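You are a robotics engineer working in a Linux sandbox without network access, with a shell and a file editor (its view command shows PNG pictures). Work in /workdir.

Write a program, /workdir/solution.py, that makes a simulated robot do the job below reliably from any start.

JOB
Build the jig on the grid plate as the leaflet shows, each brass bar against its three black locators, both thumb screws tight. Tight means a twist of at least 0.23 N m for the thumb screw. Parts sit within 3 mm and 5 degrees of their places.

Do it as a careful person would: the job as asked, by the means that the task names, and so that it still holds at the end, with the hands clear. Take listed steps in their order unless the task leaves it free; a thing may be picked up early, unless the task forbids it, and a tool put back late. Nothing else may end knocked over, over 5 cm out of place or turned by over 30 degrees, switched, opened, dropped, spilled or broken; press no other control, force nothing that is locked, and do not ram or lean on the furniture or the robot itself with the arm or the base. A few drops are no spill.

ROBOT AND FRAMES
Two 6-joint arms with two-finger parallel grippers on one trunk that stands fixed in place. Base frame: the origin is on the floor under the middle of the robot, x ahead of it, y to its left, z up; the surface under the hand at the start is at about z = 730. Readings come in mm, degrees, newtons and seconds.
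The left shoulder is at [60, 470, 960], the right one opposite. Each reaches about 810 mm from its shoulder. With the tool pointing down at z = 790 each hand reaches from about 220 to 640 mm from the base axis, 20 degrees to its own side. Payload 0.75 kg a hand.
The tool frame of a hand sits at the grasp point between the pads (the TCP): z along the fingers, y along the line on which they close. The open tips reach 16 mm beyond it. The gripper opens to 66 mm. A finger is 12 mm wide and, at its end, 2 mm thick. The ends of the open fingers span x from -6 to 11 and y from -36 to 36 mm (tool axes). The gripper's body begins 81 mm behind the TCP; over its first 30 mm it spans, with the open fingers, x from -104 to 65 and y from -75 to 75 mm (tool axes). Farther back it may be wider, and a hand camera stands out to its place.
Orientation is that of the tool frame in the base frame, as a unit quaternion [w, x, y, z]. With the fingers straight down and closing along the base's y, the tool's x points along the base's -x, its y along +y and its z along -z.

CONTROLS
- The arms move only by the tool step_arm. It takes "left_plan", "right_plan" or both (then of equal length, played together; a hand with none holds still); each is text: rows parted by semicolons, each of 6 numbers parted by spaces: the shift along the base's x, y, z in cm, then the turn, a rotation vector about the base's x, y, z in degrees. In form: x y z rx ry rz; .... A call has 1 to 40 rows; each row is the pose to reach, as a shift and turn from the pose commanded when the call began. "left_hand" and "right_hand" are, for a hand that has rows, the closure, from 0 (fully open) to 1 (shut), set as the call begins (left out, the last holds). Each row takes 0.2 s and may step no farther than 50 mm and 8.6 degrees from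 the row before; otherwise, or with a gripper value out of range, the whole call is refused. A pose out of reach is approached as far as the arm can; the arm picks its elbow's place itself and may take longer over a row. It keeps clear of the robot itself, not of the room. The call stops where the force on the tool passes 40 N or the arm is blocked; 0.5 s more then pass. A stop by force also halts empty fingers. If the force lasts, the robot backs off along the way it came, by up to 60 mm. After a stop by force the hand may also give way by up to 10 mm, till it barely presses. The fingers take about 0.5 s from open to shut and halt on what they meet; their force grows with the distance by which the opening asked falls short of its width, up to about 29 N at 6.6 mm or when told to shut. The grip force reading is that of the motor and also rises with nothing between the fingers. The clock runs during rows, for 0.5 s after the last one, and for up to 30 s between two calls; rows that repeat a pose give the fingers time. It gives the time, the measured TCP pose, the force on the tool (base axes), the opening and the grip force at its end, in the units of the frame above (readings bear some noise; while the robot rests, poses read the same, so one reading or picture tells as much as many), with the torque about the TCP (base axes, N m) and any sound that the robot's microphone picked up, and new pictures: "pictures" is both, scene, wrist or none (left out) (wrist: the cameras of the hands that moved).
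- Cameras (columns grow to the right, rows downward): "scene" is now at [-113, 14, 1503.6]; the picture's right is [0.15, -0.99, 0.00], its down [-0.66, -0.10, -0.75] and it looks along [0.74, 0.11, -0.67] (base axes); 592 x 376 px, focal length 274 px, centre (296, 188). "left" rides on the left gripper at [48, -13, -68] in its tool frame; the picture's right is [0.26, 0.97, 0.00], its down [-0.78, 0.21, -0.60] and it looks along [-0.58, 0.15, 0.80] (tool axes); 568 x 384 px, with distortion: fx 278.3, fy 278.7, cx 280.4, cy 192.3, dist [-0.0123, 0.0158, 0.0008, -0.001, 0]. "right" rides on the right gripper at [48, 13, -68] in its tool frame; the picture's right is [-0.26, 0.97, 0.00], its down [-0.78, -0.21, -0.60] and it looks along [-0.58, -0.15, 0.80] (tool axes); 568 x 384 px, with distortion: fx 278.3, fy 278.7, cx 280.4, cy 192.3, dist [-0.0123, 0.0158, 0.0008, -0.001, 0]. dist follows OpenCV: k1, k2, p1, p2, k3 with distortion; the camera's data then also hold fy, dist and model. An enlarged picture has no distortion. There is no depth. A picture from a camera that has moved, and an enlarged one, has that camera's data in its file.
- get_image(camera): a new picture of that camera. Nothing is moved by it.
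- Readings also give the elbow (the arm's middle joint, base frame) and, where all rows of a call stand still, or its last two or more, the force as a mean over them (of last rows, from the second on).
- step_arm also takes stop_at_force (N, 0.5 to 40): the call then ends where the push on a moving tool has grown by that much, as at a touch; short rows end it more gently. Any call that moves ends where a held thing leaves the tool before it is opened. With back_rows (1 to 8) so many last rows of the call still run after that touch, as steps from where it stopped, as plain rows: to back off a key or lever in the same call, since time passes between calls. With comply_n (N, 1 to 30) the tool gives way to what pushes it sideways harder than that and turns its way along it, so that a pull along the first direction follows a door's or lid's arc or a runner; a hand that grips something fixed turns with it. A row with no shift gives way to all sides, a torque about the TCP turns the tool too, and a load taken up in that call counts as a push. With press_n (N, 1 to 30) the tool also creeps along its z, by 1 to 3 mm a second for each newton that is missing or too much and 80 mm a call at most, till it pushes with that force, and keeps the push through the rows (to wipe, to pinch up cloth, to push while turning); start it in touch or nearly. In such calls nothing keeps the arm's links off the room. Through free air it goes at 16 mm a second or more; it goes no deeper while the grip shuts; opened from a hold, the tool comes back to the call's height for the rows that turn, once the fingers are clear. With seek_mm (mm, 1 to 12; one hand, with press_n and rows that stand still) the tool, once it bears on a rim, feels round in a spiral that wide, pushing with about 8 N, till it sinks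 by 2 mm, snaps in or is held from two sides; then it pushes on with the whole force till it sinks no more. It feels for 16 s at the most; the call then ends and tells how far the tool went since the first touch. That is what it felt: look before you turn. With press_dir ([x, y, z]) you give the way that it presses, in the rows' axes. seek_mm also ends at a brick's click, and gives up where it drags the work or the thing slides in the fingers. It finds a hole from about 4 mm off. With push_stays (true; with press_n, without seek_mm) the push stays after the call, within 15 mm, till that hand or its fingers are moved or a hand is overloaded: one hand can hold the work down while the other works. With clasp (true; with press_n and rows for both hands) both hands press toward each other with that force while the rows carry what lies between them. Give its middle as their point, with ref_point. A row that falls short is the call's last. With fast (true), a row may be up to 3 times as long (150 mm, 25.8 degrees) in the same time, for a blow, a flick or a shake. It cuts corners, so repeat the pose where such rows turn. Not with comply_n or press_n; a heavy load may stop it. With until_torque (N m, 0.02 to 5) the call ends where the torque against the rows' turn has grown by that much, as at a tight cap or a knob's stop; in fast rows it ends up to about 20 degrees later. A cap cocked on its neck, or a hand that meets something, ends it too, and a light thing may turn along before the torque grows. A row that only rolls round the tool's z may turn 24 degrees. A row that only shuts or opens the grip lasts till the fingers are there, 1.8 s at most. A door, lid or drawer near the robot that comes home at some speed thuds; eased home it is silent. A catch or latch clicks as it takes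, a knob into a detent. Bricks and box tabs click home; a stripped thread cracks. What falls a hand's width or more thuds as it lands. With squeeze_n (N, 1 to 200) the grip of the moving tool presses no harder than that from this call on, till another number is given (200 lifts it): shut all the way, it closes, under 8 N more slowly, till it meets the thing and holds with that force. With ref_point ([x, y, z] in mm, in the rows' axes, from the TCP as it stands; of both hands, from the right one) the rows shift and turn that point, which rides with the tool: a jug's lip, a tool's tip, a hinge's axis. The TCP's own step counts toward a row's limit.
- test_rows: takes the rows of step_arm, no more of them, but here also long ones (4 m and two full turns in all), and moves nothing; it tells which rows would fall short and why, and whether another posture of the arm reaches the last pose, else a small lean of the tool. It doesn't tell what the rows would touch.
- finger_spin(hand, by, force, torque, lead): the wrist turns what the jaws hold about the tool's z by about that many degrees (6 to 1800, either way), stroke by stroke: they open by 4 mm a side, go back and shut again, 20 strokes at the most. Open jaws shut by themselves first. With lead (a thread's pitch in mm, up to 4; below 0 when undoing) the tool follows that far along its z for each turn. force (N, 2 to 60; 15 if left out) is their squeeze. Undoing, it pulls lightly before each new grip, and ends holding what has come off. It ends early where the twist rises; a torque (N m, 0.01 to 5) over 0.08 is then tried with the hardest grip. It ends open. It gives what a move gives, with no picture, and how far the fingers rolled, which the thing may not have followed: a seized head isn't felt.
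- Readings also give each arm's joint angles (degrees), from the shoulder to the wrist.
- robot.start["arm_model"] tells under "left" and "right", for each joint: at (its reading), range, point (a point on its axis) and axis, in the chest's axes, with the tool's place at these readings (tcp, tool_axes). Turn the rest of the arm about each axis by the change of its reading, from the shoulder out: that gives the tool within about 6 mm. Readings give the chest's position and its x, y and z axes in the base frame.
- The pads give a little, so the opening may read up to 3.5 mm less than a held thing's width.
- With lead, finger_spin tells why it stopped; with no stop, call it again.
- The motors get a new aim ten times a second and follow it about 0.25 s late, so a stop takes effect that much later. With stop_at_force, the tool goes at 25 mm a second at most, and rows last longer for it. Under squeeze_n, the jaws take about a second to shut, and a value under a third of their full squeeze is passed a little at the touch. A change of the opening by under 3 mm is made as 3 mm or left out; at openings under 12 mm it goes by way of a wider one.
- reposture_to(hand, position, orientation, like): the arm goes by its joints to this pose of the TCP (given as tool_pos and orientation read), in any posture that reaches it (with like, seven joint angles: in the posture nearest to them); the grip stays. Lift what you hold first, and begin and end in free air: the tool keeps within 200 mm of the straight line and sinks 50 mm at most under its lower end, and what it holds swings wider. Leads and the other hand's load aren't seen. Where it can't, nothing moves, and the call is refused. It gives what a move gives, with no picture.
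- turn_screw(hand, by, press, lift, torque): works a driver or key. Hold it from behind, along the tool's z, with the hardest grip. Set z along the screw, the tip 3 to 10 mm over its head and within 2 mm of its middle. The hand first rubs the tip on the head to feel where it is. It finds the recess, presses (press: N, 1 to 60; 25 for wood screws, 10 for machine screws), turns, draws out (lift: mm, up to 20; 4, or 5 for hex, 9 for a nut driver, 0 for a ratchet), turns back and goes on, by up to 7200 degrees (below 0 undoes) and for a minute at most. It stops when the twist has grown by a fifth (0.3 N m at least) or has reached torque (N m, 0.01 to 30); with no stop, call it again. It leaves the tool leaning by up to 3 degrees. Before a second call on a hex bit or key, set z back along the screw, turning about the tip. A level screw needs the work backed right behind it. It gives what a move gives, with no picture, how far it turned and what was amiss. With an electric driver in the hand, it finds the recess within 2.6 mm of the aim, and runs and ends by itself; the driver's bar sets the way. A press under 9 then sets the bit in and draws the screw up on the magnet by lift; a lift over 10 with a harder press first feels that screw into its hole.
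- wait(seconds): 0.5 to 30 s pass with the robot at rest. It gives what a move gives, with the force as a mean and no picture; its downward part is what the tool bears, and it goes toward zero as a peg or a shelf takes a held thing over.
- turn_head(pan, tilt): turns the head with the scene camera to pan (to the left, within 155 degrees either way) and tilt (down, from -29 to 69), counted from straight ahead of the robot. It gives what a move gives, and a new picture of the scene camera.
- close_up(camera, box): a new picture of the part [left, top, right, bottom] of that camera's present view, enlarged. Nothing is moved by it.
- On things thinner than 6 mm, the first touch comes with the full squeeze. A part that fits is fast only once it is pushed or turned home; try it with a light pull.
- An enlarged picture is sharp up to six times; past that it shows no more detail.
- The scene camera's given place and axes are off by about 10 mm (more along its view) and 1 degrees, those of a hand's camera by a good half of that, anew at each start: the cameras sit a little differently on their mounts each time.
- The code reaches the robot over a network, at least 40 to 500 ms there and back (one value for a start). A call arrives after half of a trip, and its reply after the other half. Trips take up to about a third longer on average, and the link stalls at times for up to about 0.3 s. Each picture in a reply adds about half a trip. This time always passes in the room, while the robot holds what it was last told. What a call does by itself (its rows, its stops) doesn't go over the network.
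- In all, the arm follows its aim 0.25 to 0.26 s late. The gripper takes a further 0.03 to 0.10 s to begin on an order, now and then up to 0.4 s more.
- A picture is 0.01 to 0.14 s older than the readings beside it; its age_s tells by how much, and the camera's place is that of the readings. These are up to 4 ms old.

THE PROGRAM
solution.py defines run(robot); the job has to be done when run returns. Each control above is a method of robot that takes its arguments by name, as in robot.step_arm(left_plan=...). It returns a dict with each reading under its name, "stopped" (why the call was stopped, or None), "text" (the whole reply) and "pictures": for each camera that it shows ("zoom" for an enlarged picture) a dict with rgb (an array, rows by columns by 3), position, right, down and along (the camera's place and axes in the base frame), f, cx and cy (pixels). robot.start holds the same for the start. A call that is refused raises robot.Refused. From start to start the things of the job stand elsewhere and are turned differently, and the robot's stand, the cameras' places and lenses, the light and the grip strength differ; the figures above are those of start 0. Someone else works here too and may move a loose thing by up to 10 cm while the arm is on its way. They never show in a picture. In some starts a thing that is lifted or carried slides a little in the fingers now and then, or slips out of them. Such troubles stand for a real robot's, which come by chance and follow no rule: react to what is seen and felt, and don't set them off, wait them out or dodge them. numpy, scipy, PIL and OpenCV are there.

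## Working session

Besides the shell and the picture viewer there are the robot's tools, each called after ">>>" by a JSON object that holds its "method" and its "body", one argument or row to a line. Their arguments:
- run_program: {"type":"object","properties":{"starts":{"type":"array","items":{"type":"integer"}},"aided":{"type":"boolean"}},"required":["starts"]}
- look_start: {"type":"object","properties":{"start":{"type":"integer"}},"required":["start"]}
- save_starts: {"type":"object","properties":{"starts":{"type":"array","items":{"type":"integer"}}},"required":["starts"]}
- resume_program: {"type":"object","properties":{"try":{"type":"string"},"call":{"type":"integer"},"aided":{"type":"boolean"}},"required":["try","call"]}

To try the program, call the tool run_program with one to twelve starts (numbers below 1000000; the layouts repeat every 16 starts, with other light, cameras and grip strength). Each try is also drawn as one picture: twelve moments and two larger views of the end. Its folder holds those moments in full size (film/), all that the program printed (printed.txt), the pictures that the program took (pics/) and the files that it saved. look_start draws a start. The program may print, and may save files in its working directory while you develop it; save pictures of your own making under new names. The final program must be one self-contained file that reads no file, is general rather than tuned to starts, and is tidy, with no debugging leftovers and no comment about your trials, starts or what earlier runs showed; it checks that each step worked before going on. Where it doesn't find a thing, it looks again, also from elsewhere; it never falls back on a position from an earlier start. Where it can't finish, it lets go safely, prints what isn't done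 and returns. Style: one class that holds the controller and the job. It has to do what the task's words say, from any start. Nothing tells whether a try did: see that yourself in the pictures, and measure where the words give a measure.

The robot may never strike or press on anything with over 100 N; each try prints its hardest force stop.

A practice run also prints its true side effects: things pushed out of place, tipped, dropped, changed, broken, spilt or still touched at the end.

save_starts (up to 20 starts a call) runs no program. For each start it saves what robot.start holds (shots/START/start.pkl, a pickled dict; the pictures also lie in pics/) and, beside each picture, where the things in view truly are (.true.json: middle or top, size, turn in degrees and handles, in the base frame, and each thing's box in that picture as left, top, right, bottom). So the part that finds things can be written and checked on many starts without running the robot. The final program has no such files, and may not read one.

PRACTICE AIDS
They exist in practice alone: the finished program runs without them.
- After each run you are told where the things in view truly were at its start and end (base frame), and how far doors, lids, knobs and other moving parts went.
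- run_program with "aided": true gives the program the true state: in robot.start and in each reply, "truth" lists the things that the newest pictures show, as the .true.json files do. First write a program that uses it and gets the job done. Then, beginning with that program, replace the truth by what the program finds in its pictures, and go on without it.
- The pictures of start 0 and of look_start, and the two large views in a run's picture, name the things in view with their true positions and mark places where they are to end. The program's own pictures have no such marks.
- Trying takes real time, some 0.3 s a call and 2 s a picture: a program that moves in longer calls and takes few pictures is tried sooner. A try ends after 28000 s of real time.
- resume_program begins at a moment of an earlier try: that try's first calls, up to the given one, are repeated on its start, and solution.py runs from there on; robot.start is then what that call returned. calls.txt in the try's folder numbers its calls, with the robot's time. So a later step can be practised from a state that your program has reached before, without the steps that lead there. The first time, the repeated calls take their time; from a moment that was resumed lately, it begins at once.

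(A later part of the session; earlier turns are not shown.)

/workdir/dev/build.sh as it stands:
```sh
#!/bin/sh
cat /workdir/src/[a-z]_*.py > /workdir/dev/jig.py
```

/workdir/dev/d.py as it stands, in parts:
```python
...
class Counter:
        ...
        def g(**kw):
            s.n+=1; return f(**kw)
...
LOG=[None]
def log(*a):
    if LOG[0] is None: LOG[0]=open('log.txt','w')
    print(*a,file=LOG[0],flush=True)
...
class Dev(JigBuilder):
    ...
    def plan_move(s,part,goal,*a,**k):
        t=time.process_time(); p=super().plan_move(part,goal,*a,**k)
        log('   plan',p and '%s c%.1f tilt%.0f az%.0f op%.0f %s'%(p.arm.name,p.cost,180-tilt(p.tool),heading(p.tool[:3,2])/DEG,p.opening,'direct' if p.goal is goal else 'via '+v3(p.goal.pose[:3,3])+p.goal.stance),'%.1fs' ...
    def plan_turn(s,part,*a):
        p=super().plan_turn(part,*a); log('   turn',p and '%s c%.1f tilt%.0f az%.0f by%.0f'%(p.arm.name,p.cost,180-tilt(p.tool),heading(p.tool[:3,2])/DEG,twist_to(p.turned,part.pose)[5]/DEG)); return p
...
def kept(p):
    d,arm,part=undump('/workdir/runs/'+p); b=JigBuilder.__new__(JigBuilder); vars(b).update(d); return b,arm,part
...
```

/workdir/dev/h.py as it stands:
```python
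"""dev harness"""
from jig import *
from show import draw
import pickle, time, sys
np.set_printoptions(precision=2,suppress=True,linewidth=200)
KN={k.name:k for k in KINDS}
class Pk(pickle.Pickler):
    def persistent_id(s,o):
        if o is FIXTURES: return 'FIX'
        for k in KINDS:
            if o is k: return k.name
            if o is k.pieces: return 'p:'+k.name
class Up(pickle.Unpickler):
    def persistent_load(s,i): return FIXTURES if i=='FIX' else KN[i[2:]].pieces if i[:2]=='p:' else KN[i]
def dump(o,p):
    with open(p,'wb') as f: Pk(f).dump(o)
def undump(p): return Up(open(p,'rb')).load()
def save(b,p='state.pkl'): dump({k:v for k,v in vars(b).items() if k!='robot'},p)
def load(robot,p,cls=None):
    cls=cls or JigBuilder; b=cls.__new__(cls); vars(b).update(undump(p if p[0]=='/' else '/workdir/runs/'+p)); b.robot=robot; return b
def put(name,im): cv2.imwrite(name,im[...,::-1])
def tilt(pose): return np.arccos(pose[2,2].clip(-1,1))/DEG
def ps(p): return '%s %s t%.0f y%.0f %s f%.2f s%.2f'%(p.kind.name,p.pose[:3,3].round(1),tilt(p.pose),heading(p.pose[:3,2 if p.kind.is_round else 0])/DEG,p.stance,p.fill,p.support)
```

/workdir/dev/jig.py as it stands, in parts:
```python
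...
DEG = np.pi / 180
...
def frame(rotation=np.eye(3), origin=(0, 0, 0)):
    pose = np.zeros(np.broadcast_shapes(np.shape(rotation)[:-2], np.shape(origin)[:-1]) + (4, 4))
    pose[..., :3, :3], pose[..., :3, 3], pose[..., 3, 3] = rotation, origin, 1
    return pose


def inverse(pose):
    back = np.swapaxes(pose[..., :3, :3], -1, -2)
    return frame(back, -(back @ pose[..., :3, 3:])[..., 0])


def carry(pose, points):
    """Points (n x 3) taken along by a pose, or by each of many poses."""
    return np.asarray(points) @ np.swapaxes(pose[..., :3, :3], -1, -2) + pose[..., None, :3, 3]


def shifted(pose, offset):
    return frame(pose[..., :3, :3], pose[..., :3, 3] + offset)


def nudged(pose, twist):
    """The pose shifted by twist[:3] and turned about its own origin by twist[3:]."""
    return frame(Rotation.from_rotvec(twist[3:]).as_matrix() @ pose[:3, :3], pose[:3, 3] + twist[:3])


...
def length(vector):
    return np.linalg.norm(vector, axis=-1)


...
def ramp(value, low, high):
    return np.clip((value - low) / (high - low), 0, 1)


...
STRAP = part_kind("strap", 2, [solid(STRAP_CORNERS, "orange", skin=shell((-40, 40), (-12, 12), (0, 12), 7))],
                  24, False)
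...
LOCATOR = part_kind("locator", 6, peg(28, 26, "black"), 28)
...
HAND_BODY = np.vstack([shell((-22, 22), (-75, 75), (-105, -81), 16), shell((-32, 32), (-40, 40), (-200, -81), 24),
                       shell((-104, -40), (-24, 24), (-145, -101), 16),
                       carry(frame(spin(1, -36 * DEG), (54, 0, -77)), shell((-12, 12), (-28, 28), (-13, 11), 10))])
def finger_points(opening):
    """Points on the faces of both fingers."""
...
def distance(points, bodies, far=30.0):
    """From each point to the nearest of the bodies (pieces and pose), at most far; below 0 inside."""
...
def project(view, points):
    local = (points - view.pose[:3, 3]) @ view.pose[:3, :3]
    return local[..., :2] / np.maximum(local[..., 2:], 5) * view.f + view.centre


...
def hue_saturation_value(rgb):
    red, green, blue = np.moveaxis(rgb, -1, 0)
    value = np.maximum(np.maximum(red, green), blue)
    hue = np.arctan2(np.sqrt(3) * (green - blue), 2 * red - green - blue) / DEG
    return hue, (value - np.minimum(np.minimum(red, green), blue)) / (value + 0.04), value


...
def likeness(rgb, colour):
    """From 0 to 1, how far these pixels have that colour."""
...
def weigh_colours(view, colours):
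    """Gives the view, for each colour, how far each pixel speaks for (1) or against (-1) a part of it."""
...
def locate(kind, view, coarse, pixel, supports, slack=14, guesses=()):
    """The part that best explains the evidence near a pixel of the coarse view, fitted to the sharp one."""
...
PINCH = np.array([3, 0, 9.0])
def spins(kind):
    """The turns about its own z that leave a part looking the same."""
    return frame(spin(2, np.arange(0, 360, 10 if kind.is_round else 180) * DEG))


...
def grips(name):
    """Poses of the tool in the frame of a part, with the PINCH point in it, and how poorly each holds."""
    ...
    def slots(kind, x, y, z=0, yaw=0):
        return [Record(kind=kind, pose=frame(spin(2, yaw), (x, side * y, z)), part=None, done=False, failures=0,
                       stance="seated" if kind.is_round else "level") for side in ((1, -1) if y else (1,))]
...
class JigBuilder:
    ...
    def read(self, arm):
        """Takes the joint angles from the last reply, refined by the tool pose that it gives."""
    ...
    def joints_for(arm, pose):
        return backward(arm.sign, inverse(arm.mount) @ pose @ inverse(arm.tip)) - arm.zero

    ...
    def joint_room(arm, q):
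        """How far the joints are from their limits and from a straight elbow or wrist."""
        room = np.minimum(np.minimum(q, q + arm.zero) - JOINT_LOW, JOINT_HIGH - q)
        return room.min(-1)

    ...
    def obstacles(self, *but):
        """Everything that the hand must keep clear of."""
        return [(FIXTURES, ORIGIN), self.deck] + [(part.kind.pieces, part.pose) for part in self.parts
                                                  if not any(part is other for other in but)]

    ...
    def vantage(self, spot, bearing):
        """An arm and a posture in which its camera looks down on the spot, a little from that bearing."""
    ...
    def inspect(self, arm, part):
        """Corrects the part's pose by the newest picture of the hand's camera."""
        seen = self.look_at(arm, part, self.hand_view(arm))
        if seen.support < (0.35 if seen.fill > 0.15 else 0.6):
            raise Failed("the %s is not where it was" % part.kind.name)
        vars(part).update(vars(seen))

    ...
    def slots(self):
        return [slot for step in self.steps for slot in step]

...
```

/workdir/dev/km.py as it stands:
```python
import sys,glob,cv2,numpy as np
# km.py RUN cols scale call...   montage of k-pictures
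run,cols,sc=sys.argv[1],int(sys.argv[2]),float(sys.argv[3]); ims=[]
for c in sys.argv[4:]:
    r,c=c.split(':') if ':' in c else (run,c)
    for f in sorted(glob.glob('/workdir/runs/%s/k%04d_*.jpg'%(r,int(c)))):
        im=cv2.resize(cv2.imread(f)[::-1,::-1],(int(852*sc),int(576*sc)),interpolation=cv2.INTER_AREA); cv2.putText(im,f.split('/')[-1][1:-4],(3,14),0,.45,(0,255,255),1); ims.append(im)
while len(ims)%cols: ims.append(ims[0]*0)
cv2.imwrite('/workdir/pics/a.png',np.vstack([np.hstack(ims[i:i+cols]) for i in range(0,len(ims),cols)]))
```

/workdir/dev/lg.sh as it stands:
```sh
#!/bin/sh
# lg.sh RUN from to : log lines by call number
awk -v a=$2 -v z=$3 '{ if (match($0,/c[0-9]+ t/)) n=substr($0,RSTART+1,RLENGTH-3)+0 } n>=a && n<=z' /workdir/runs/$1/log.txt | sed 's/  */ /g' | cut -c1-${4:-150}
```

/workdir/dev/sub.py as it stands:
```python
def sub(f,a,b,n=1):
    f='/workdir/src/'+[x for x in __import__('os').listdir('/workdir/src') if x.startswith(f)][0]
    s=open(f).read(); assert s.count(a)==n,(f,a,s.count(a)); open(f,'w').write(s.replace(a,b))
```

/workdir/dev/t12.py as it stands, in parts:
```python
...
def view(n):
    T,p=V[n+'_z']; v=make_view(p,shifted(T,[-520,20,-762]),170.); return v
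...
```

```bash
cd /workdir; grep -n -B3 "STOP" runs/029_start31/log.txt | sed 's/  */ /g' | cut -c1-110; sh dev/lg.sh 029_start31 575 660 120 | grep -v in_place | head -60
```

```text
76- plan right c4.8 tilt42 az-12 op35 direct 0.3s
77- c178 t372 look locator [ -99.5 -295.5 -14.9] t97 y-179 askew f0.88 s0.72 d (3.0 -1.8 0.6) 0.6s
78- plan right c5.6 tilt45 az-20 op40 direct 0.3s
79: c183 t383 STOP the right arm was stopped in row 7 (right hand): the held thing left the tool; the command
--
87- c193 t418 look locator [-103.6 -313. -16. ] t94 y173 askew f0.94 s0.78 d (-0.8 2.4 -0.1) 0.6s
88- plan right c5.7 tilt26 az164 op46 via (-215.0 -298.0 -18.0)askew 0.3s
89- c197 t426 hand s0.79 w26.8 (0.6 1.6 0.8) 1.6deg
90: c198 t429 STOP the right arm was stopped in row 6 (right hand): the held thing left the tool; the command
--
96- c207 t446 look locator [ 2.3 250.1 -5.7] t0 y159 seated f0.79 s0.86 d (0.5 0.1 -0.3) 0.6s
97- plan left c1.7 tilt40 az20 op46 direct 1.0s
98- c214 t459 hand s0.76 w26.8 (0.2 0.6 -0.2) 1.8deg
99: c215 t462 STOP the left arm was stopped in row 6 (left hand): the held thing left the tool; the commanded
--
106- c224 t496 look locator [ 2.7 188.9 -5.6] t0 y-167 seated f0.79 s0.92 d (0.2 -0.0 -25.7) 0.5s
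107- plan left c3.7 tilt50 az-0 op46 direct 0.7s
108- c231 t508 hand s0.77 w26.5 (0.6 1.0 0.1) 0.9deg
109: c232 t511 STOP the left arm was stopped in row 7 (left hand): the held thing left the tool; the commanded
--
130- c283 t623 look locator [-131.4 -192.6 -18.7] t88 y-175 askew f0.73 s0.60 d (2.5 -1.3 -0.7) 0.6s
131- plan right c1.5 tilt38 az8 op46 direct 0.7s
132- c289 t635 hand s0.69 w26.8 (-0.2 0.5 1.3) 2.5deg
133: c290 t637 STOP the right arm was stopped in row 5 (right hand): the held thing left the tool; the command
c581 t1425 survey 2.7s 20
c581 t1425 FILL strap (0.0 90.0 28.0)
 plan left c1.4 tilt50 az-31 op42 direct 0.1s
 c582 t1434 look strap [173.3 276.6 -19.8] t0 y149 level f0.92 s0.69 d (1.3 -1.2 0.2) 0.4s
 plan left c3.3 tilt50 az-31 op42 direct 0.1s
 c588 t1445 hand s0.62 w23.5 (-0.9 -1.8 0.9) 0.6deg
 c589 t1449 hand s0.49 w23.5 (-0.0 0.3 0.0) 0.2deg
 c596 t1461 look strap [ 1.8 88.9 28. ] t0 y90 level f0.65 s0.68 d (-0.3 -0.3 -2.4) 0.4s
c596 t1461 FILL strap (0.0 -90.0 28.0)
 plan None 0.0s
 turn None
 plan None 0.1s
c596 t1461 FAILED no hand can take the strap
c605 t1469 survey 2.4s 20
c605 t1469 FILL strap (0.0 -90.0 28.0)
 c605 t1469 seek strap (178.2 -322.5 -14.0)
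 c606 t1477 look strap [ 180.1 -324.5 -20. ] t0 y121 level f0.88 s0.86 d (0.0 -0.0 -0.0) 0.4s
 plan None 0.1s
 turn None
 plan None 0.1s
c606 t1477 FAILED no hand can take the strap
c614 t1484 survey 2.5s 20
 strap [ 178.2 -322.4 -20. ] t0 y121 level f0.89 s0.86
c614 t1484 FILL strap (0.0 -90.0 28.0)
 c614 t1484 seek strap (178.2 -322.4 -14.0)
 c615 t1493 look strap [ 180.6 -322.7 -20. ] t0 y121 level f0.81 s0.87 d (-6.3 10.6 0.0) 0.3s
 plan None 0.1s
 turn None
 plan None 0.1s
c615 t1493 FAILED no hand can take the strap
c623 t1502 survey 2.7s 20
 strap [ 178.2 -322.4 -20. ] t0 y121 level f0.89 s0.86
c623 t1502 FILL strap (0.0 -90.0 28.0)
 c623 t1502 seek strap (178.2 -322.5 -14.0)
 c624 t1510 look strap [ 180.4 -323.9 -20. ] t0 y121 level f0.84 s0.86 d (0.0 -0.0 -0.0) 0.4s
 plan None 0.1s
 turn None
 plan None 0.1s
c624 t1510 FAILED no hand can take the strap
c632 t1517 survey 2.6s 20
 strap [ 178.2 -322.4 -20. ] t0 y121 level f0.89 s0.86
c632 t1517 FILL strap (0.0 -90.0 28.0)
 c632 t1517 seek strap (178.2 -322.4 -14.0)
 c633 t1526 look strap [ 180.4 -324. -20. ] t0 y121 level f0.83 s0.87 d (0.0 0.0 0.0) 0.3s
 plan None 0.1s
 turn None
 plan None 0.1s
c633 t1526 FAILED no hand can take the strap
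c641 t1533 survey 2.7s 20
 strap [ 178.2 -322.4 -20. ] t0 y121 level f0.89 s0.86
c641 t1533 FILL strap (0.0 -90.0 28.0)
 c641 t1533 seek strap (178.2 -322.4 -14.0)
 c642 t1541 look strap [ 180.7 -322.9 -20. ] t0 y121 level f0.81 s0.86 d (-6.1 10.3 0.0) 0.4s
 plan None 0.1s
 turn None
 plan None 0.1s
c642 t1541 FAILED no hand can take the strap
c642 t1541 END
```

```bash
cd /workdir/dev; cat > t44.py <<'E'
from d import *
import glob
for r in sorted(glob.glob('/workdir/runs/02[6-9]_*')):
    G={'left':[],'right':[]}
    for f in sorted(glob.glob(r+'/k*_hand.pkl'))[:24]:
        b,arm,part=kept(f[14:]); G[arm.name].append(b.reply[arm.name+'_gripper_force'])
    L=open(r+'/log.txt').read()
    print(r[14:],[np.median(v).round(1) for v in G.values()],'drops',L.count('STOP the left arm was stopped in')+L.count('STOP the right arm was stopped in'))
E
python t44.py; sh lg.sh 029_start31 175 300 120 | grep -v "in_place\|plan" | head -70; python km.py 029_start31 3 .55 197 214 231 289
```

```text
026_start0 [np.float64(28.9), np.float64(29.0)] drops 0
026_start10 [np.float64(nan), np.float64(nan)] drops 0
026_start3 [np.float64(31.1), np.float64(31.0)] drops 0
026_start5 [np.float64(33.2), np.float64(33.0)] drops 0
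027_start1 [np.float64(33.0), np.float64(33.0)] drops 0
027_start15 [np.float64(31.0), np.float64(31.1)] drops 0
027_start4 [np.float64(32.9), np.float64(33.0)] drops 0
027_start9 [np.float64(32.8), np.float64(33.0)] drops 0
028_start2 [np.float64(33.0), np.float64(33.0)] drops 0
028_start6 [np.float64(27.3), np.float64(26.9)] drops 0
028_start7 [np.float64(30.0), np.float64(30.3)] drops 3
028_start8 [np.float64(20.0), np.float64(20.0)] drops 1
029_start25 [np.float64(22.0), np.float64(22.2)] drops 0
029_start29 [np.float64(29.1), np.float64(28.9)] drops 0
029_start30 [np.float64(33.0), np.float64(32.9)] drops 0
029_start31 [np.float64(32.0), np.float64(32.0)] drops 5
 c176 t363 look locator [60.5 60. 0. ] t0 y-159 seated f0.79 s0.87 d (0.5 0.0 0.0) 0.6s
c176 t363 FILL locator (60.0 -60.0 0.0)
 c178 t372 look locator [ -99.5 -295.5 -14.9] t97 y-179 askew f0.88 s0.72 d (3.0 -1.8 0.6) 0.6s
 c183 t383 STOP the right arm was stopped in row 7 (right hand): the held thing left the tool; the command
c183 t383 FAILED the right arm was stopped in row 7 (right hand): the held thing left the tool; the commanded pose is no
c191 t389 survey 6.1s 20
 locator [-104.5 -312.6 -15.8] t95 y173 askew f0.81 s0.82
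c191 t389 FILL locator (60.0 -60.0 0.0)
 c191 t389 seek locator (-117.3 -310.9 -16.9)
 c192 t400 look locator [-102.8 -315.4 -16. ] t95 y172 askew f0.91 s0.58 d (-0.0 0.1 0.3) 0.5s
 c193 t418 look locator [-103.6 -313. -16. ] t94 y173 askew f0.94 s0.78 d (-0.8 2.4 -0.1) 0.6s
 c197 t426 hand s0.79 w26.8 (0.6 1.6 0.8) 1.6deg
 c198 t429 STOP the right arm was stopped in row 6 (right hand): the held thing left the tool; the command
c198 t429 FAILED the right arm was stopped in row 6 (right hand): the held thing left the tool; the commanded pose is no
c206 t434 survey 5.4s 20
 locator [-195. -264. -6.] t180 y3 inverted f0.64 s0.83
c206 t434 FILL locator (30.0 30.0 0.0)
 c207 t446 look locator [ 2.3 250.1 -5.7] t0 y159 seated f0.79 s0.86 d (0.5 0.1 -0.3) 0.6s
 c214 t459 hand s0.76 w26.8 (0.2 0.6 -0.2) 1.8deg
 c215 t462 STOP the left arm was stopped in row 6 (left hand): the held thing left the tool; the commanded
c215 t462 FAILED the left arm was stopped in row 6 (left hand): the held thing left the tool; the commanded pose is now 
c222 t466 survey 6.4s 19
c222 t466 FILL locator (30.0 30.0 0.0)
 c222 t466 seek locator (1.5 189.6 7.3)
 c223 t478 look locator [ 2.5 188.9 20.1] t180 y-30 inverted f0.39 s0.67 d (-0.0 0.0 0.0) 0.5s
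 c224 t496 look locator [ 2.7 188.9 -5.6] t0 y-167 seated f0.79 s0.92 d (0.2 -0.0 -25.7) 0.5s
 c231 t508 hand s0.77 w26.5 (0.6 1.0 0.1) 0.9deg
 c232 t511 STOP the left arm was stopped in row 7 (left hand): the held thing left the tool; the commanded
c232 t511 FAILED the left arm was stopped in row 7 (left hand): the held thing left the tool; the commanded pose is now 
c239 t516 survey 5.4s 19
 locator [ 61.4 103.7 13.9] t89 y29 askew f0.68 s0.91
c239 t516 FILL locator (30.0 -30.0 0.0)
 c240 t537 look locator [ 62.4 103.6 13.7] t89 y29 askew f0.79 s0.82 d (1.0 -0.1 -0.2) 0.5s
 c249 t552 hand s0.80 w26.8 (-0.3 -1.3 0.2) 0.4deg
 c250 t555 hand s0.76 w26.8 (-0.1 -0.2 0.2) 0.3deg
 c258 t568 look locator [-181.2 241.8 -18.1] t89 y91 askew f0.88 s0.79 d (2.7 -0.1 0.2) 0.5s
 c259 t573 look locator [-182.2 238.6 -18.4] t88 y90 askew f0.71 s0.74 d (-1.0 -3.2 -0.3) 0.5s
 c264 t583 hand s0.69 w27.0 (1.1 -0.4 0.5) 2.2deg
 c265 t588 hand s0.80 w27.0 (0.1 -0.2 -0.0) 0.4deg
 c272 t598 hand s0.75 w27.0 (-0.2 -0.2 -0.0) 0.5deg
 c277 t605 entered after 12
 c281 t613 look locator [ 30.5 -30.3 0.1] t0 y-84 seated f0.85 s0.85 d (0.5 -0.3 0.1) 0.6s
c281 t613 FILL locator (-30.0 30.0 0.0)
 c283 t623 look locator [-131.4 -192.6 -18.7] t88 y-175 askew f0.73 s0.60 d (2.5 -1.3 -0.7) 0.6s
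 c289 t635 hand s0.69 w26.8 (-0.2 0.5 1.3) 2.5deg
 c290 t637 STOP the right arm was stopped in row 5 (right hand): the held thing left the tool; the command
c290 t637 FAILED the right arm was stopped in row 5 (right hand): the held thing left the tool; the commanded pose is no
c298 t643 survey 8.4s 19
 locator [-139.9 -154.6 -18.2] t89 y121 askew f0.63 s0.85
c298 t643 FILL locator (-30.0 30.0 0.0)
 c298 t643 seek locator (-146.6 -143.5 -18.1)
 c299 t658 look locator [-137.7 -154.5 -18.4] t88 y121 askew f0.48 s0.57 d (0.0 0.0 -0.1) 0.7s
numpy/_core/fromnumeric.py:3860: RuntimeWarning: Mean of empty slice.
  return _methods._mean(a, axis=axis, dtype=dtype,
numpy/_core/_methods.py:144: RuntimeWarning: invalid value encountered in scalar divide
  ret = ret.dtype.type(ret / rcount)
```

View /workdir/pics/a.png

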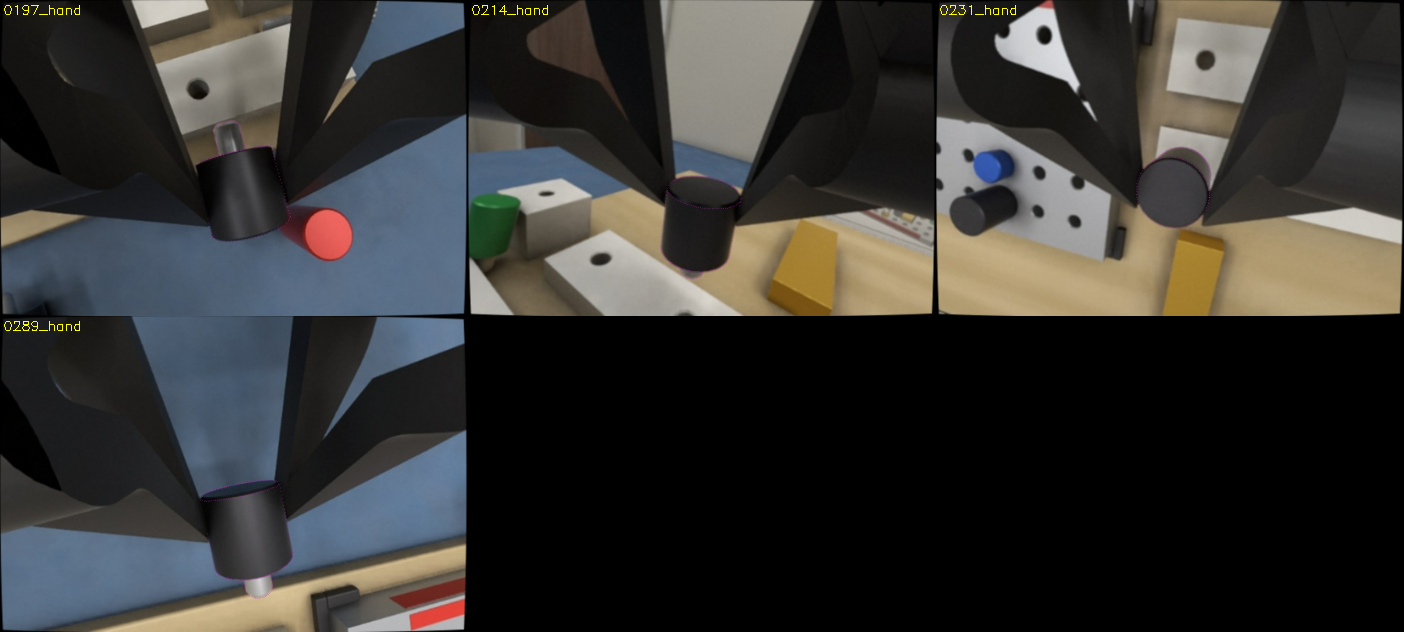

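```bash
cd /workdir/dev; sh lg.sh 029_start31 322 440 120 | grep -v "in_place\|plan" | head -50; grep -n "FAILED\|seek" ../runs/029_start{25,29,30}/log.txt | sed 's/  */ /g'
```

```text
 c323 t741 hand s0.60 w26.8 (-0.3 0.3 -2.3) 7.5deg
 c324 t745 hand s0.61 w26.8 (-0.1 0.8 -0.1) 1.8deg
 c332 t758 look locator [-228.9 -5.2 -18.1] t91 y-88 askew f0.62 s0.75 d (-15.2 22.4 -0.2) 0.8s
 c333 t764 look locator [-227.2 -30.5 -17.7] t91 y92 askew f0.90 s0.79 d (1.7 -25.3 0.4) 0.9s
 c335 t775 look locator [-227.9 -30.3 -18.6] t88 y92 askew f0.58 s0.60 d (-0.7 0.2 -0.9) 0.8s
 c341 t787 hand s0.71 w26.8 (1.9 0.0 -0.2) 1.9deg
 c342 t792 hand s0.81 w26.8 (0.1 -0.1 0.3) 0.4deg
 c348 t801 entered after 6
 c352 t808 look locator [-30. -30.3 -0.2] t0 y-124 seated f0.81 s0.85 d (-0.0 -0.3 -0.2) 0.8s
c352 t808 FILL locator (60.0 -60.0 0.0)
 c352 t808 seek locator (1.8 -250.1 7.4)
 c354 t817 look locator [ 4.2 -250.5 -6. ] t0 y-5 seated f0.73 s0.90 d (0.0 0.0 0.0) 0.8s
 c355 t823 look locator [ 2.9 -250.3 -5.6] t0 y-29 seated f0.78 s0.92 d (-1.3 0.2 0.4) 0.7s
 c362 t836 hand s0.64 w26.8 (1.1 -0.2 0.1) 0.9deg
 c363 t841 hand s0.63 w26.8 (-0.3 -0.5 -0.5) 0.4deg
 c366 t846 entered after 3
 c372 t857 look locator [ 61. -58.6 1.3] t0 y-11 seated f0.81 s0.89 d (1.0 1.4 1.3) 0.8s
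c372 t857 FILL locator (30.0 30.0 0.0)
 c372 t857 seek locator (0.0 350.0 -20.0)
 c381 t900 look locator [153.9 272.3 4.4] t117 y-163 askew f0.69 s0.29 d (1.2 11.7 2.8) 0.8s
c398 t992 FAILED no loose locator is seen
c407 t999 survey 8.4s 19
c407 t999 FILL locator (30.0 30.0 0.0)
 c407 t999 seek locator (0.0 350.0 -20.0)
 c410 t1018 look locator [139.2 258.1 -8. ] t0 y152 level f0.52 s0.73 d (0.0 -0.0 -0.0) 0.8s
 c411 t1024 look locator [137.7 265.1 5.9] t180 y22 inverted f0.34 s0.47 d (-1.5 7.0 13.9) 0.8s
 c412 t1048 look locator [138.5 265. 6.1] t180 y-10 inverted f0.76 s0.61 d (0.8 -0.1 0.1) 0.7s
 c418 t1059 hand s0.63 w26.8 (-0.2 1.8 -1.5) 6.0deg
 c419 t1066 hand s0.61 w26.8 (0.0 -0.1 -0.3) 5.9deg
 c425 t1076 look locator [-185.8 264.1 -18.6] t91 y-89 askew f0.62 s0.81 d (-2.6 23.4 0.5) 0.7s
 c426 t1082 look locator [-184.8 239.2 -17.8] t91 y91 askew f0.81 s0.76 d (1.0 -24.9 0.8) 0.8s
 c427 t1088 look locator [-186. 236.1 -18.4] t88 y91 askew f0.79 s0.65 d (-1.3 -3.1 -0.5) 0.7s
 c434 t1102 hand s0.61 w26.8 (0.1 -0.4 0.2) 2.2deg
 c435 t1107 hand s0.67 w26.8 (0.3 -0.0 0.0) 0.3deg
../runs/029_start25/log.txt:178: c398 t920 seek strap (12.9 -382.5 17.3)
../runs/029_start29/log.txt:152:c377 t769 FAILED the fingers did not get round the brass bar
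../runs/029_start29/log.txt:155: c386 t776 seek brass bar (85.1 224.8 -11.8)
../runs/029_start29/log.txt:186:c448 t918 FAILED the strap does not sit in its place
../runs/029_start29/log.txt:191: c457 t926 seek strap (3.0 89.3 34.0)
../runs/029_start29/log.txt:211: c502 t1018 seek strap (1.4 -87.7 34.1)
../runs/029_start30/log.txt:225: c517 t1195 seek thumb screw (-68.6 -348.7 10.2)
```

```bash
cd /workdir/dev; python - <<'E'
import cv2,numpy as np
R='/workdir/runs/029_start31/'
import glob
f=sorted(glob.glob(R+'k04*_survey.jpg')); print(f)
a=cv2.imread(f[0]); print(a.shape)
a=cv2.resize(a[0:330,100:700],None,fx=1.0,fy=1.0)
ims=[cv2.resize(cv2.imread(R+'k%04d_look.jpg'%c)[::-1,::-1],(487,330)) for c in (381,410,411,425,426)]
top=np.hstack([cv2.resize(a,(487,330)),ims[0],ims[1]]); 
cv2.imwrite('../pics/a.png',np.vstack([top,np.hstack(ims[2:])]))
E
```

```text
['/workdir/runs/029_start31/k0407_survey.jpg', '/workdir/runs/029_start31/k0452_survey.jpg']
(448, 1484, 3)
```

View /workdir/pics/a.png

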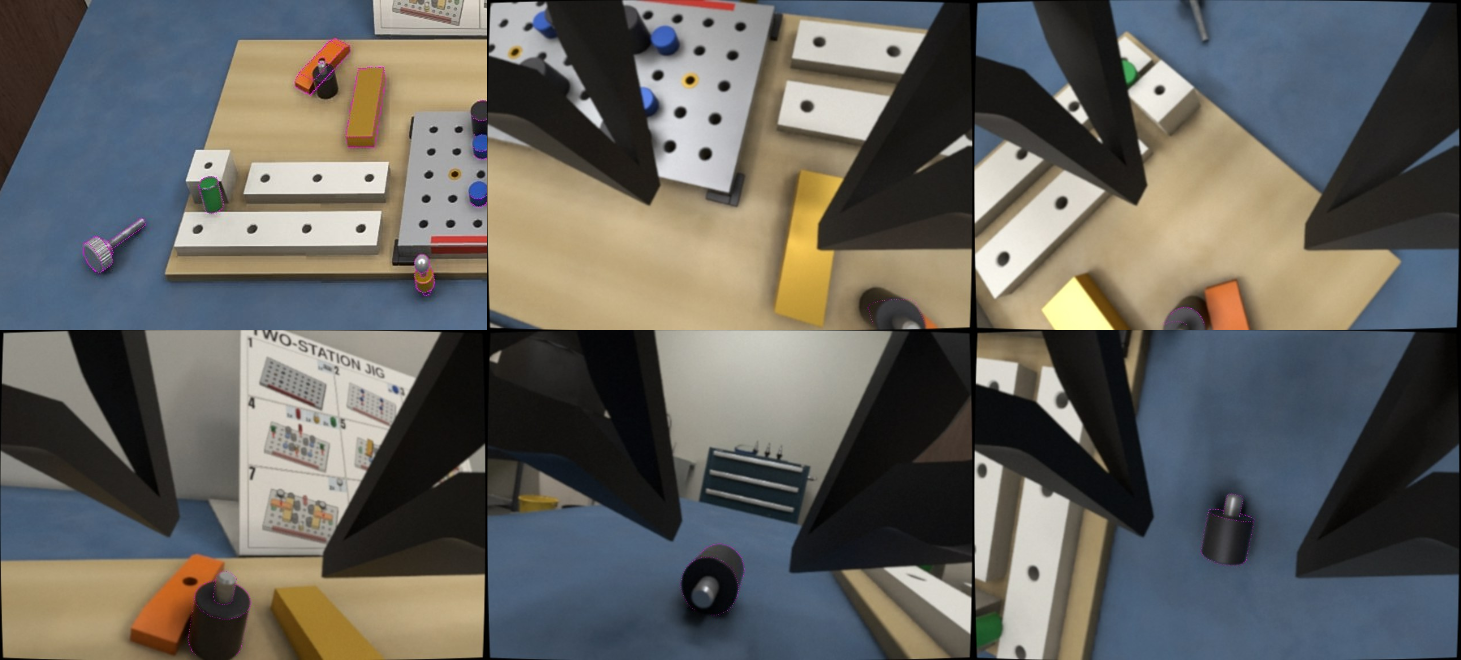

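```bash
cd /workdir/dev; cat > t45.py <<'E'
from d import *
v=undump('/workdir/runs/029_start31/v0407.pkl'); v.rgb=v.rgb.astype(np.float32)
for P in ([138.5,265,-6],[138.5,265,6],[125,265,-8],[30,-30,14],[60,60,26]):
    u=project(v,np.array(P,float)).round().astype(int); p=cv2.GaussianBlur(v.rgb,(0,0),.6)[u[1]-4:u[1]+5,u[0]-7:u[0]+8].reshape(-1,3); h,s,val=hue_saturation_value(p)
    print(P,'h',np.percentile(h,[10,50,90]),'chroma',np.percentile(s*(val+.04),[10,50,90]),'v',np.percentile(val,[10,50,90]),likeness(p,'black').mean())
b,_,_=kept('029_start31/k0398_survey.pkl')
v.blockers=[o for o in b.obstacles() if o is not b.deck]
weigh_colours(v,{'black','steel'})
u=project(v,np.array([138.5,265,-6.])).round()
for p in locate(LOCATOR,v,v,u,v.blockers,18)[:4]: print(ps(p),p.score)
c=v.evidence['black'][int(u[1])-60:int(u[1])+60,int(u[0])-60:int(u[0])+60]; r=v.rgb[int(u[1])-60:int(u[1])+60,int(u[0])-60:int(u[0])+60]
put('../pics/a.png',cv2.resize(np.hstack([np.dstack([c*127+127]*3),np.clip(r*200,0,255)]).astype(np.uint8),None,fx=3,fy=3))
b,arm,part=kept('029_start31/k0642_look.pkl'); b.inspect(arm,part); print(arm.zero/DEG,arm.mount[:3,3])
E
python t45.py
```

```text
[138.5, 265, -6] h [-76.64  24.59  35.34] chroma [0.01 0.03 0.07] v [0.19 0.26 0.3 ] 0.9177154
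[138.5, 265, 6] h [-31.47  26.15  38.6 ] chroma [0.01 0.03 0.09] v [0.24 0.37 0.56] 0.7941265
[125, 265, -8] h [32.48 35.02 37.62] chroma [0.07 0.07 0.08] v [0.18 0.19 0.21] 0.64789176
[30, -30, 14] h [-98.61 -57.47 -23.02] chroma [0.01 0.01 0.01] v [0.17 0.36 0.37] 1.0
[60, 60, 26] h [-82.43 -55.52 -37.24] chroma [0.01 0.01 0.02] v [0.32 0.33 0.33] 1.0Traceback (most recent call last):
  File "/workdir/dev/t45.py", line 6, in <module>
    b,_,_=kept('029_start31/k0398_survey.pkl')
          ~~~~^^^^^^^^^^^^^^^^^^^^^^^^^^^^^^^^
  File "/workdir/dev/d.py", line 97, in kept
    d,arm,part=undump('/workdir/runs/'+p); b=JigBuilder.__new__(JigBuilder); vars(b).update(d); return b,arm,part
               ~~~~~~^^^^^^^^^^^^^^^^^^^^
  File "/workdir/dev/h.py", line 17, in undump
    def undump(p): return Up(open(p,'rb')).load()
                             ~~~~^^^^^^^^
FileNotFoundError: [Errno 2] No such file or directory: '/workdir/runs/029_start31/k0398_survey.pkl'
```

View /workdir/pics/a.png

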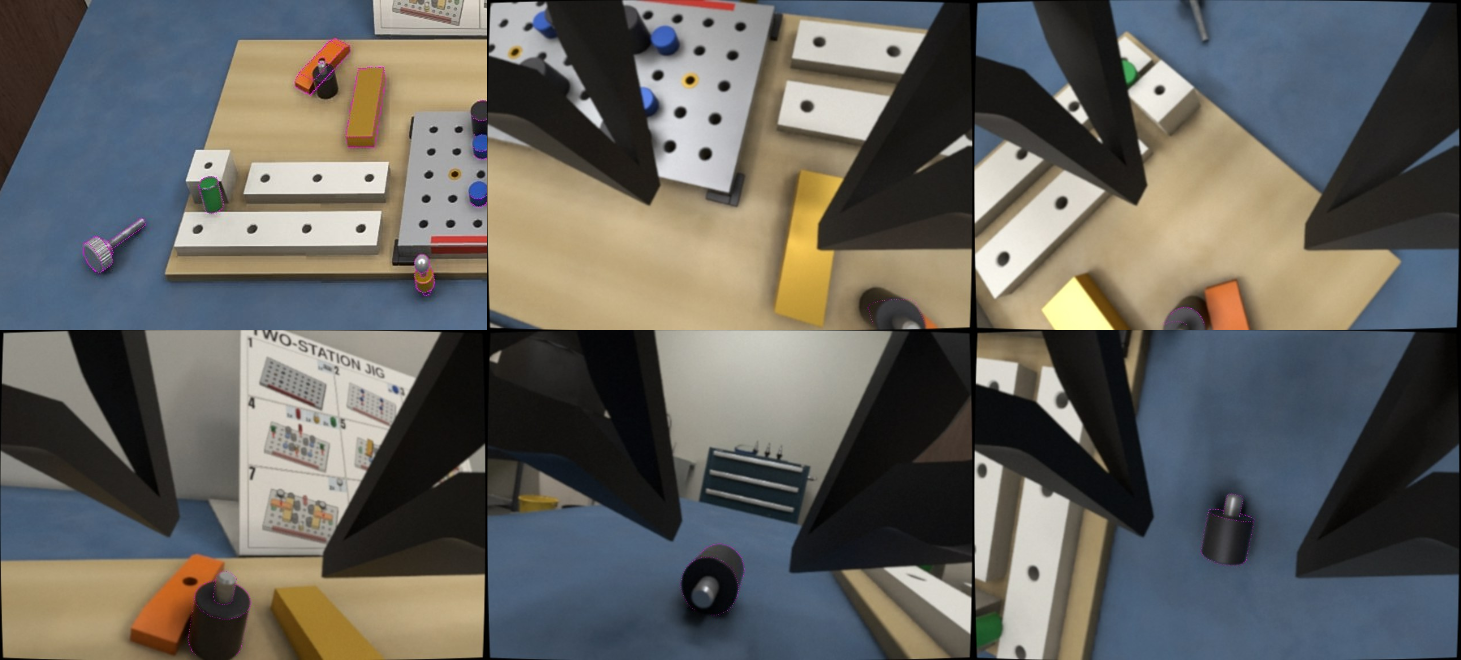

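```bash
cd /workdir/dev; ls ../runs/029_start31/ | grep "survey.pkl"; sed -i "s/b,_,_=kept('029_start31\/k0398_survey.pkl')/b=load(None,'029_start31\/s407.pkl'); b.parts=[p for p in b.parts if any(s.part is p for s in b.slots())]/" t45.py; python t45.py | tail -6
```

```text
k0027_survey.pkl
k0154_survey.pkl
k0185_survey.pkl
k0200_survey.pkl
k0216_survey.pkl
k0233_survey.pkl
k0292_survey.pkl
k0401_survey.pkl
k0445_survey.pkl
k0536_survey.pkl
k0574_survey.pkl
k0599_survey.pkl
k0608_survey.pkl
k0617_survey.pkl
k0626_survey.pkl
k0635_survey.pkl
[60, 60, 26] h [-82.43 -55.52 -37.24] chroma [0.01 0.01 0.02] v [0.32 0.33 0.33] 1.0
locator [137.4 265.5   6. ] t180 y-32 inverted f0.27 s0.71 423.38008798139697
locator [130.1 276.5  -6. ] t90 y-66 askew f0.23 s0.27 219.51850427360745
locator [130.5 276.8  -5.7] t91 y-67 askew f0.24 s0.24 217.4764673138948
locator [134.7 278.6  -5.8] t90 y-75 askew f0.22 s0.28 212.97735685510787
[ 0.04 -0.07 -0.28  2.09 -2.63 -1.38] [-519.06 -503.88  197.45]
```

View /workdir/pics/a.png

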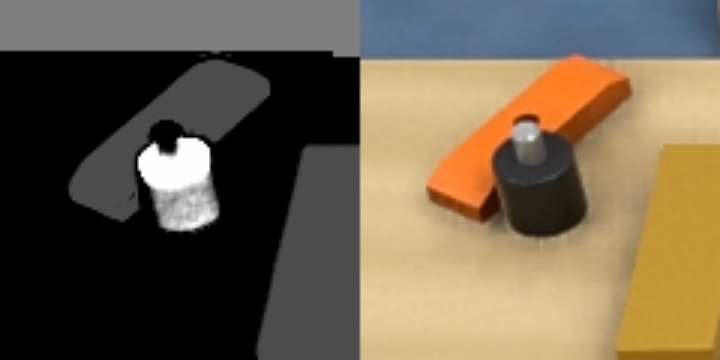

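```bash
cd /workdir/dev; export OMP_NUM_THREADS=1; cat > e1.py <<'E'
from sub import sub
sub('c','''        return ramp(value, 0.62, 0.5) * ramp(saturation * (value + 0.04), 0.1, 0.06)
''','''        warm_glow = 0.07 * (abs(hue - 25) < 35) * ramp(value, 0.42, 0.3)
        return ramp(value, 0.62, 0.5) * ramp(saturation * (value + 0.04) - warm_glow, 0.1, 0.06)
''')
sub('d','''    """Removes a part that has been found from the view's evidence."""''','''    """Removes a part that has been found from the view's evidence, but not what stands before it."""''')
sub('d','''        for colour, evidence in view.evidence.items():
            evidence[seen.window][mask] = -0.3 if colour == part.kind.colour else -0.05
''','''        shown = view.evidence[part.kind.colour][seen.window] > -0.3
        for colour, evidence in view.evidence.items():
            own = any(piece.colour == colour for piece in part.kind.pieces)
            evidence[seen.window][mask & (shown | own)] = -0.3 if colour == part.kind.colour else -0.05
''')
sub('n','''frame(origin=(20, 0, -115))''','''frame(origin=(42, 0, -125))''')
sub('o','''        for spot in [near, *spots[np.argsort(length(spots - near))]]:
            arm, posture = self.vantage(spot, bearing)
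''','''        spots, hunches = [near, *spots[np.argsort(length(spots - near))]], 4
        while spots:
            spot = spots.pop(0)
            arm, posture = self.vantage(spot, bearing)
''')
sub('o','''                    if part.fill > 0.25 and part.support > 0.42:
                        self.parts.append(part)
                        return part
''','''                    middle = carry(part.pose, [kind.middle])[0]
                    if length(middle - spot) > 55 and hunches:
                        spots, hunches = [middle, *spots], hunches - 1
                    elif part.fill > 0.25 and part.support > 0.42:
                        self.parts.append(part)
                        return part
''')
sub('q','''                part.stance = plan.goal.stance
''','''                part.stance, part.cost = plan.goal.stance, -0.15
''')
E
python e1.py; sh build.sh; python t45.py | tail -5 | head -2;  (python t11.py 0 1 2 3 4 5 6 7 > c1 & python t11.py 8 9 10 11 12 13 14 15 > c2; wait); cat c1 c2 | sed 's/||.*//'
cat > t46.py <<'E'
from d import *
b,arm,part=kept('029_start31/k0642_look.pkl'); b.inspect(arm,part); kind=STRAP
holds, weakness = grips(kind.name); places = carry(holds, [PINCH])[:, 0, 0].round(); obstacles=b.obstacles(part)
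print(ps(part))
for angle in (33,40,45,50,55,60):
  for place in (-24,0,24):
    turned = nudged(part.pose @ frame(origin=place * X), np.r_[0, 0, 0, angle*DEG * Z]) @ frame(origin=-place * X)
    tools=(turned@spins(kind)@holds[places==place][:,None]).reshape(-1,4,4); q=b.joints_for(arm,tools); room=np.minimum(b.joint_room(arm,q),b.joint_room(arm,b.joints_for(arm,shifted(tools,40*Z))))/DEG
    st=distance(carry(tools,finger_points(66)),[(kind.pieces,part.pose)],6.).min(1); g=distance(carry(tools,HAND_BODY),obstacles,16.).min(1); gf=distance(carry(tools,finger_points(66)),obstacles,6.).min(1)
    ok=(g>3)&(gf>.3); i=np.argmax(np.where(ok,room,-99)); print(angle,place,'room %.1f'%room[i],(q[i]/DEG).round(),'tilt %.0f'%(180-tilt(tools[i])),'straddle %.1f body %.1f f %.1f'%(st[i],g[i],gf[i]),'| any %.1f'%room.max())
E
python t46.py
```

```text
locator [137.5 265.5   6. ] t180 y106 inverted f0.66 s0.87 1179.7053723865592
locator [148.8 269.7  -5.9] t90 y-160 askew f0.54 s0.69 844.5674057848158
0 n=20 5.3s 
1 n=20 5.6s | locator [-175.  216.] d1 tilt 179/180 f0.49 s0.84 
2 n=20 5.4s 
3 n=20 5.5s 
4 n=20 5.4s | locator [-32. 243.] d10 tilt 83/15 f0.83 s0.74 
5 n=20 6.8s 
6 n=20 5.3s 
7 n=20 5.0s 
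8 n=20 6.0s 
9 n=20 5.5s | strap [  41. -399.] d43 tilt 33/0 f0.31 s0.47 
10 n=20 5.3s 
11 n=20 5.2s 
12 n=20 5.4s 
13 n=20 5.0s 
14 n=20 6.0s | locator [-110.  297.] d1 tilt 95/96 f0.50 s0.64 
15 n=20 5.0s 
strap [ 180.7 -322.9  -20. ] t0 y121 level f0.81 s0.86
33 -24 room -0.3 [ 27.  71.  43. -67.  49.  93.] tilt 55 straddle -4.0 body 7.3 f 3.7 | any -0.3
33 0 room -9.8 [ 10.  80.  12.  16. 115.  40.] tilt 30 straddle 6.0 body 16.0 f 3.6 | any -9.8
33 24 room -9.8 [ 10.  80.  12.  16. 115.  40.] tilt 30 straddle -5.0 body 16.0 f 3.6 | any -9.8
40 -24 room 5.1 [ 25.  66.  55. -74.  40.  97.] tilt 55 straddle -3.9 body 7.3 f 3.7 | any 5.1
40 0 room -4.9 [ 24.  76.  34. -61.  44.  80.] tilt 55 straddle 4.2 body 7.3 f 3.7 | any -4.6
40 24 room -9.8 [ 11.  80.  12.  13. 117.  34.] tilt 30 straddle -5.0 body 16.0 f 3.6 | any -3.6
45 -24 room 7.9 [ 23.  63.  58. -65.  34.  85.] tilt 50 straddle -4.4 body 9.6 f 3.5 | any 7.9
45 0 room -1.2 [ 23.  72.  42. -64.  37.  81.] tilt 55 straddle 2.3 body 7.3 f 3.7 | any -0.9
45 24 room -8.9 [  23.   80.   18.  -31.   55. -130.] tilt 40 straddle 5.4 body 13.4 f 3.6 | any -0.0
50 -24 room 10.0 [ 21.  61.  62. -68.  28.  84.] tilt 50 straddle -1.5 body 9.2 f 3.5 | any 10.0
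50 0 room 1.4 [ 22.  70.  47. -67.  30.  81.] tilt 55 straddle 2.0 body 7.3 f 3.7 | any 1.6
50 24 room -3.2 [  22.   74.   30.  -31.   47. -133.] tilt 40 straddle 2.8 body 13.4 f 3.6 | any 2.5
55 -24 room 11.6 [ 20.  59.  66. -70.  22.  83.] tilt 50 straddle 0.6 body 10.0 f 3.5 | any 11.6
55 0 room 3.3 [ 21.  68.  51. -69.  24.  80.] tilt 55 straddle -0.6 body 7.3 f 3.7 | any 3.4
55 24 room -0.4 [  21.   71.   35.  -28.   42. -139.] tilt 40 straddle 0.0 body 13.4 f 3.6 | any 4.4
60 -24 room 11.8 [ 17.  59.  64. -43.  20.  52.] tilt 45 straddle 5.1 body 12.5 f 3.3 | any 11.8
60 0 room 4.6 [ 19.  66.  54. -69.  19.  78.] tilt 55 straddle -0.3 body 7.3 f 3.7 | any 4.7
60 24 room 1.4 [  20.   70.   39.  -23.   38. -147.] tilt 40 straddle -2.1 body 13.4 f 3.6 | any 5.8
```

```bash
cd /workdir/dev; export OMP_NUM_THREADS=1; cat > e1.py <<'E'
from sub import sub
sub('n','''[15, 25, 33, 40, 45, 50]).ravel() * DEG''','''[15, 25, 33, 40, 45, 50, 55]).ravel() * DEG''')
sub('n','''            central = places == place
''','''            central, pivot = abs(places) == abs(place), carry(part.pose, [place * X])
''')
sub('n','''                cost[(gap < 0.3) | (straddle < 1.5)] = np.inf
''','''                cost[(gap < 0.3) | (straddle < 1.5) | (length(carry(rate.tool, [PINCH])[:, 0] - pivot) > 20)] = np.inf
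''')
E
python e1.py; sh build.sh; cat > t46.py <<'E'
from d import *
import d; d.LOG[0]=sys.stdout
b,arm,part=kept('029_start31/k0642_look.pkl'); b.inspect(arm,part); b.__class__=Dev
sl=[s for s in b.slots() if s.kind is STRAP][1]
for k in range(4):
    print(ps(part)); p=b.plan_move(part,sl,[]) or b.plan_turn(part)
    if p is None or p.goal is not None: break
    print(b.joints_for(p.arm,p.tool)/DEG, carry(inverse(part.pose)@p.tool,[PINCH])); part.pose=p.turned
E
python t46.py;  (timeout 560 python t19.py 7 10 13 15 > o1 & timeout 560 python t19.py 5 6 8 9  > o2; wait); cat o1 o2
```

```text
strap [ 180.7 -322.9  -20. ] t0 y121 level f0.81 s0.86
   plan None 0.1s
   turn right c8.1 tilt55 az-9 by50
[ 24.23  68.61  49.07 -69.13  31.74  85.33] [[23.99 -0.   12.  ]]
strap [ 192.1 -306.1  -20. ] t0 y171 level f0.81 s0.86
   plan right c7.9 tilt55 az-9 op42 direct 0.1s
7: [strap [ 167 -306  -20] t0 y114: turn 5] [thumb screw [  36 -394   -9] t64 y48: 7] 18s
10: [pad [-129 -352  -20] t179 y-30: via8 2] [brass bar [106 210 -20] t0 y0: via8 3] [strap [ 158 -306  -20] t0 y89: turn 2] 30s
13: [strap [122 348 -20] t0 y90: turn 1] 21s
15: [pad [-188 -230  -20] t179 y-48: via8 2] [strap [ 179 -323  -20] t0 y120: turn 3] 30s
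5: [strap [139 320 -20] t0 y72: turn 1] 24s
6: [pad [-181  332  -21] t89 y163: via7 2] [red pin [-179 -283  -23] t90 y-170: via7 2] [strap [165 288 -20] t0 y83: turn 1] 47s
8: [heel post [-103 -373  -16] t102 y-177: 6] [brass bar [ 135 -138  -20] t0 y94: turn 2] 25s
9: [brass bar [126 147 -20] t0 y78: turn 4] [MISSING strap] 25s
```

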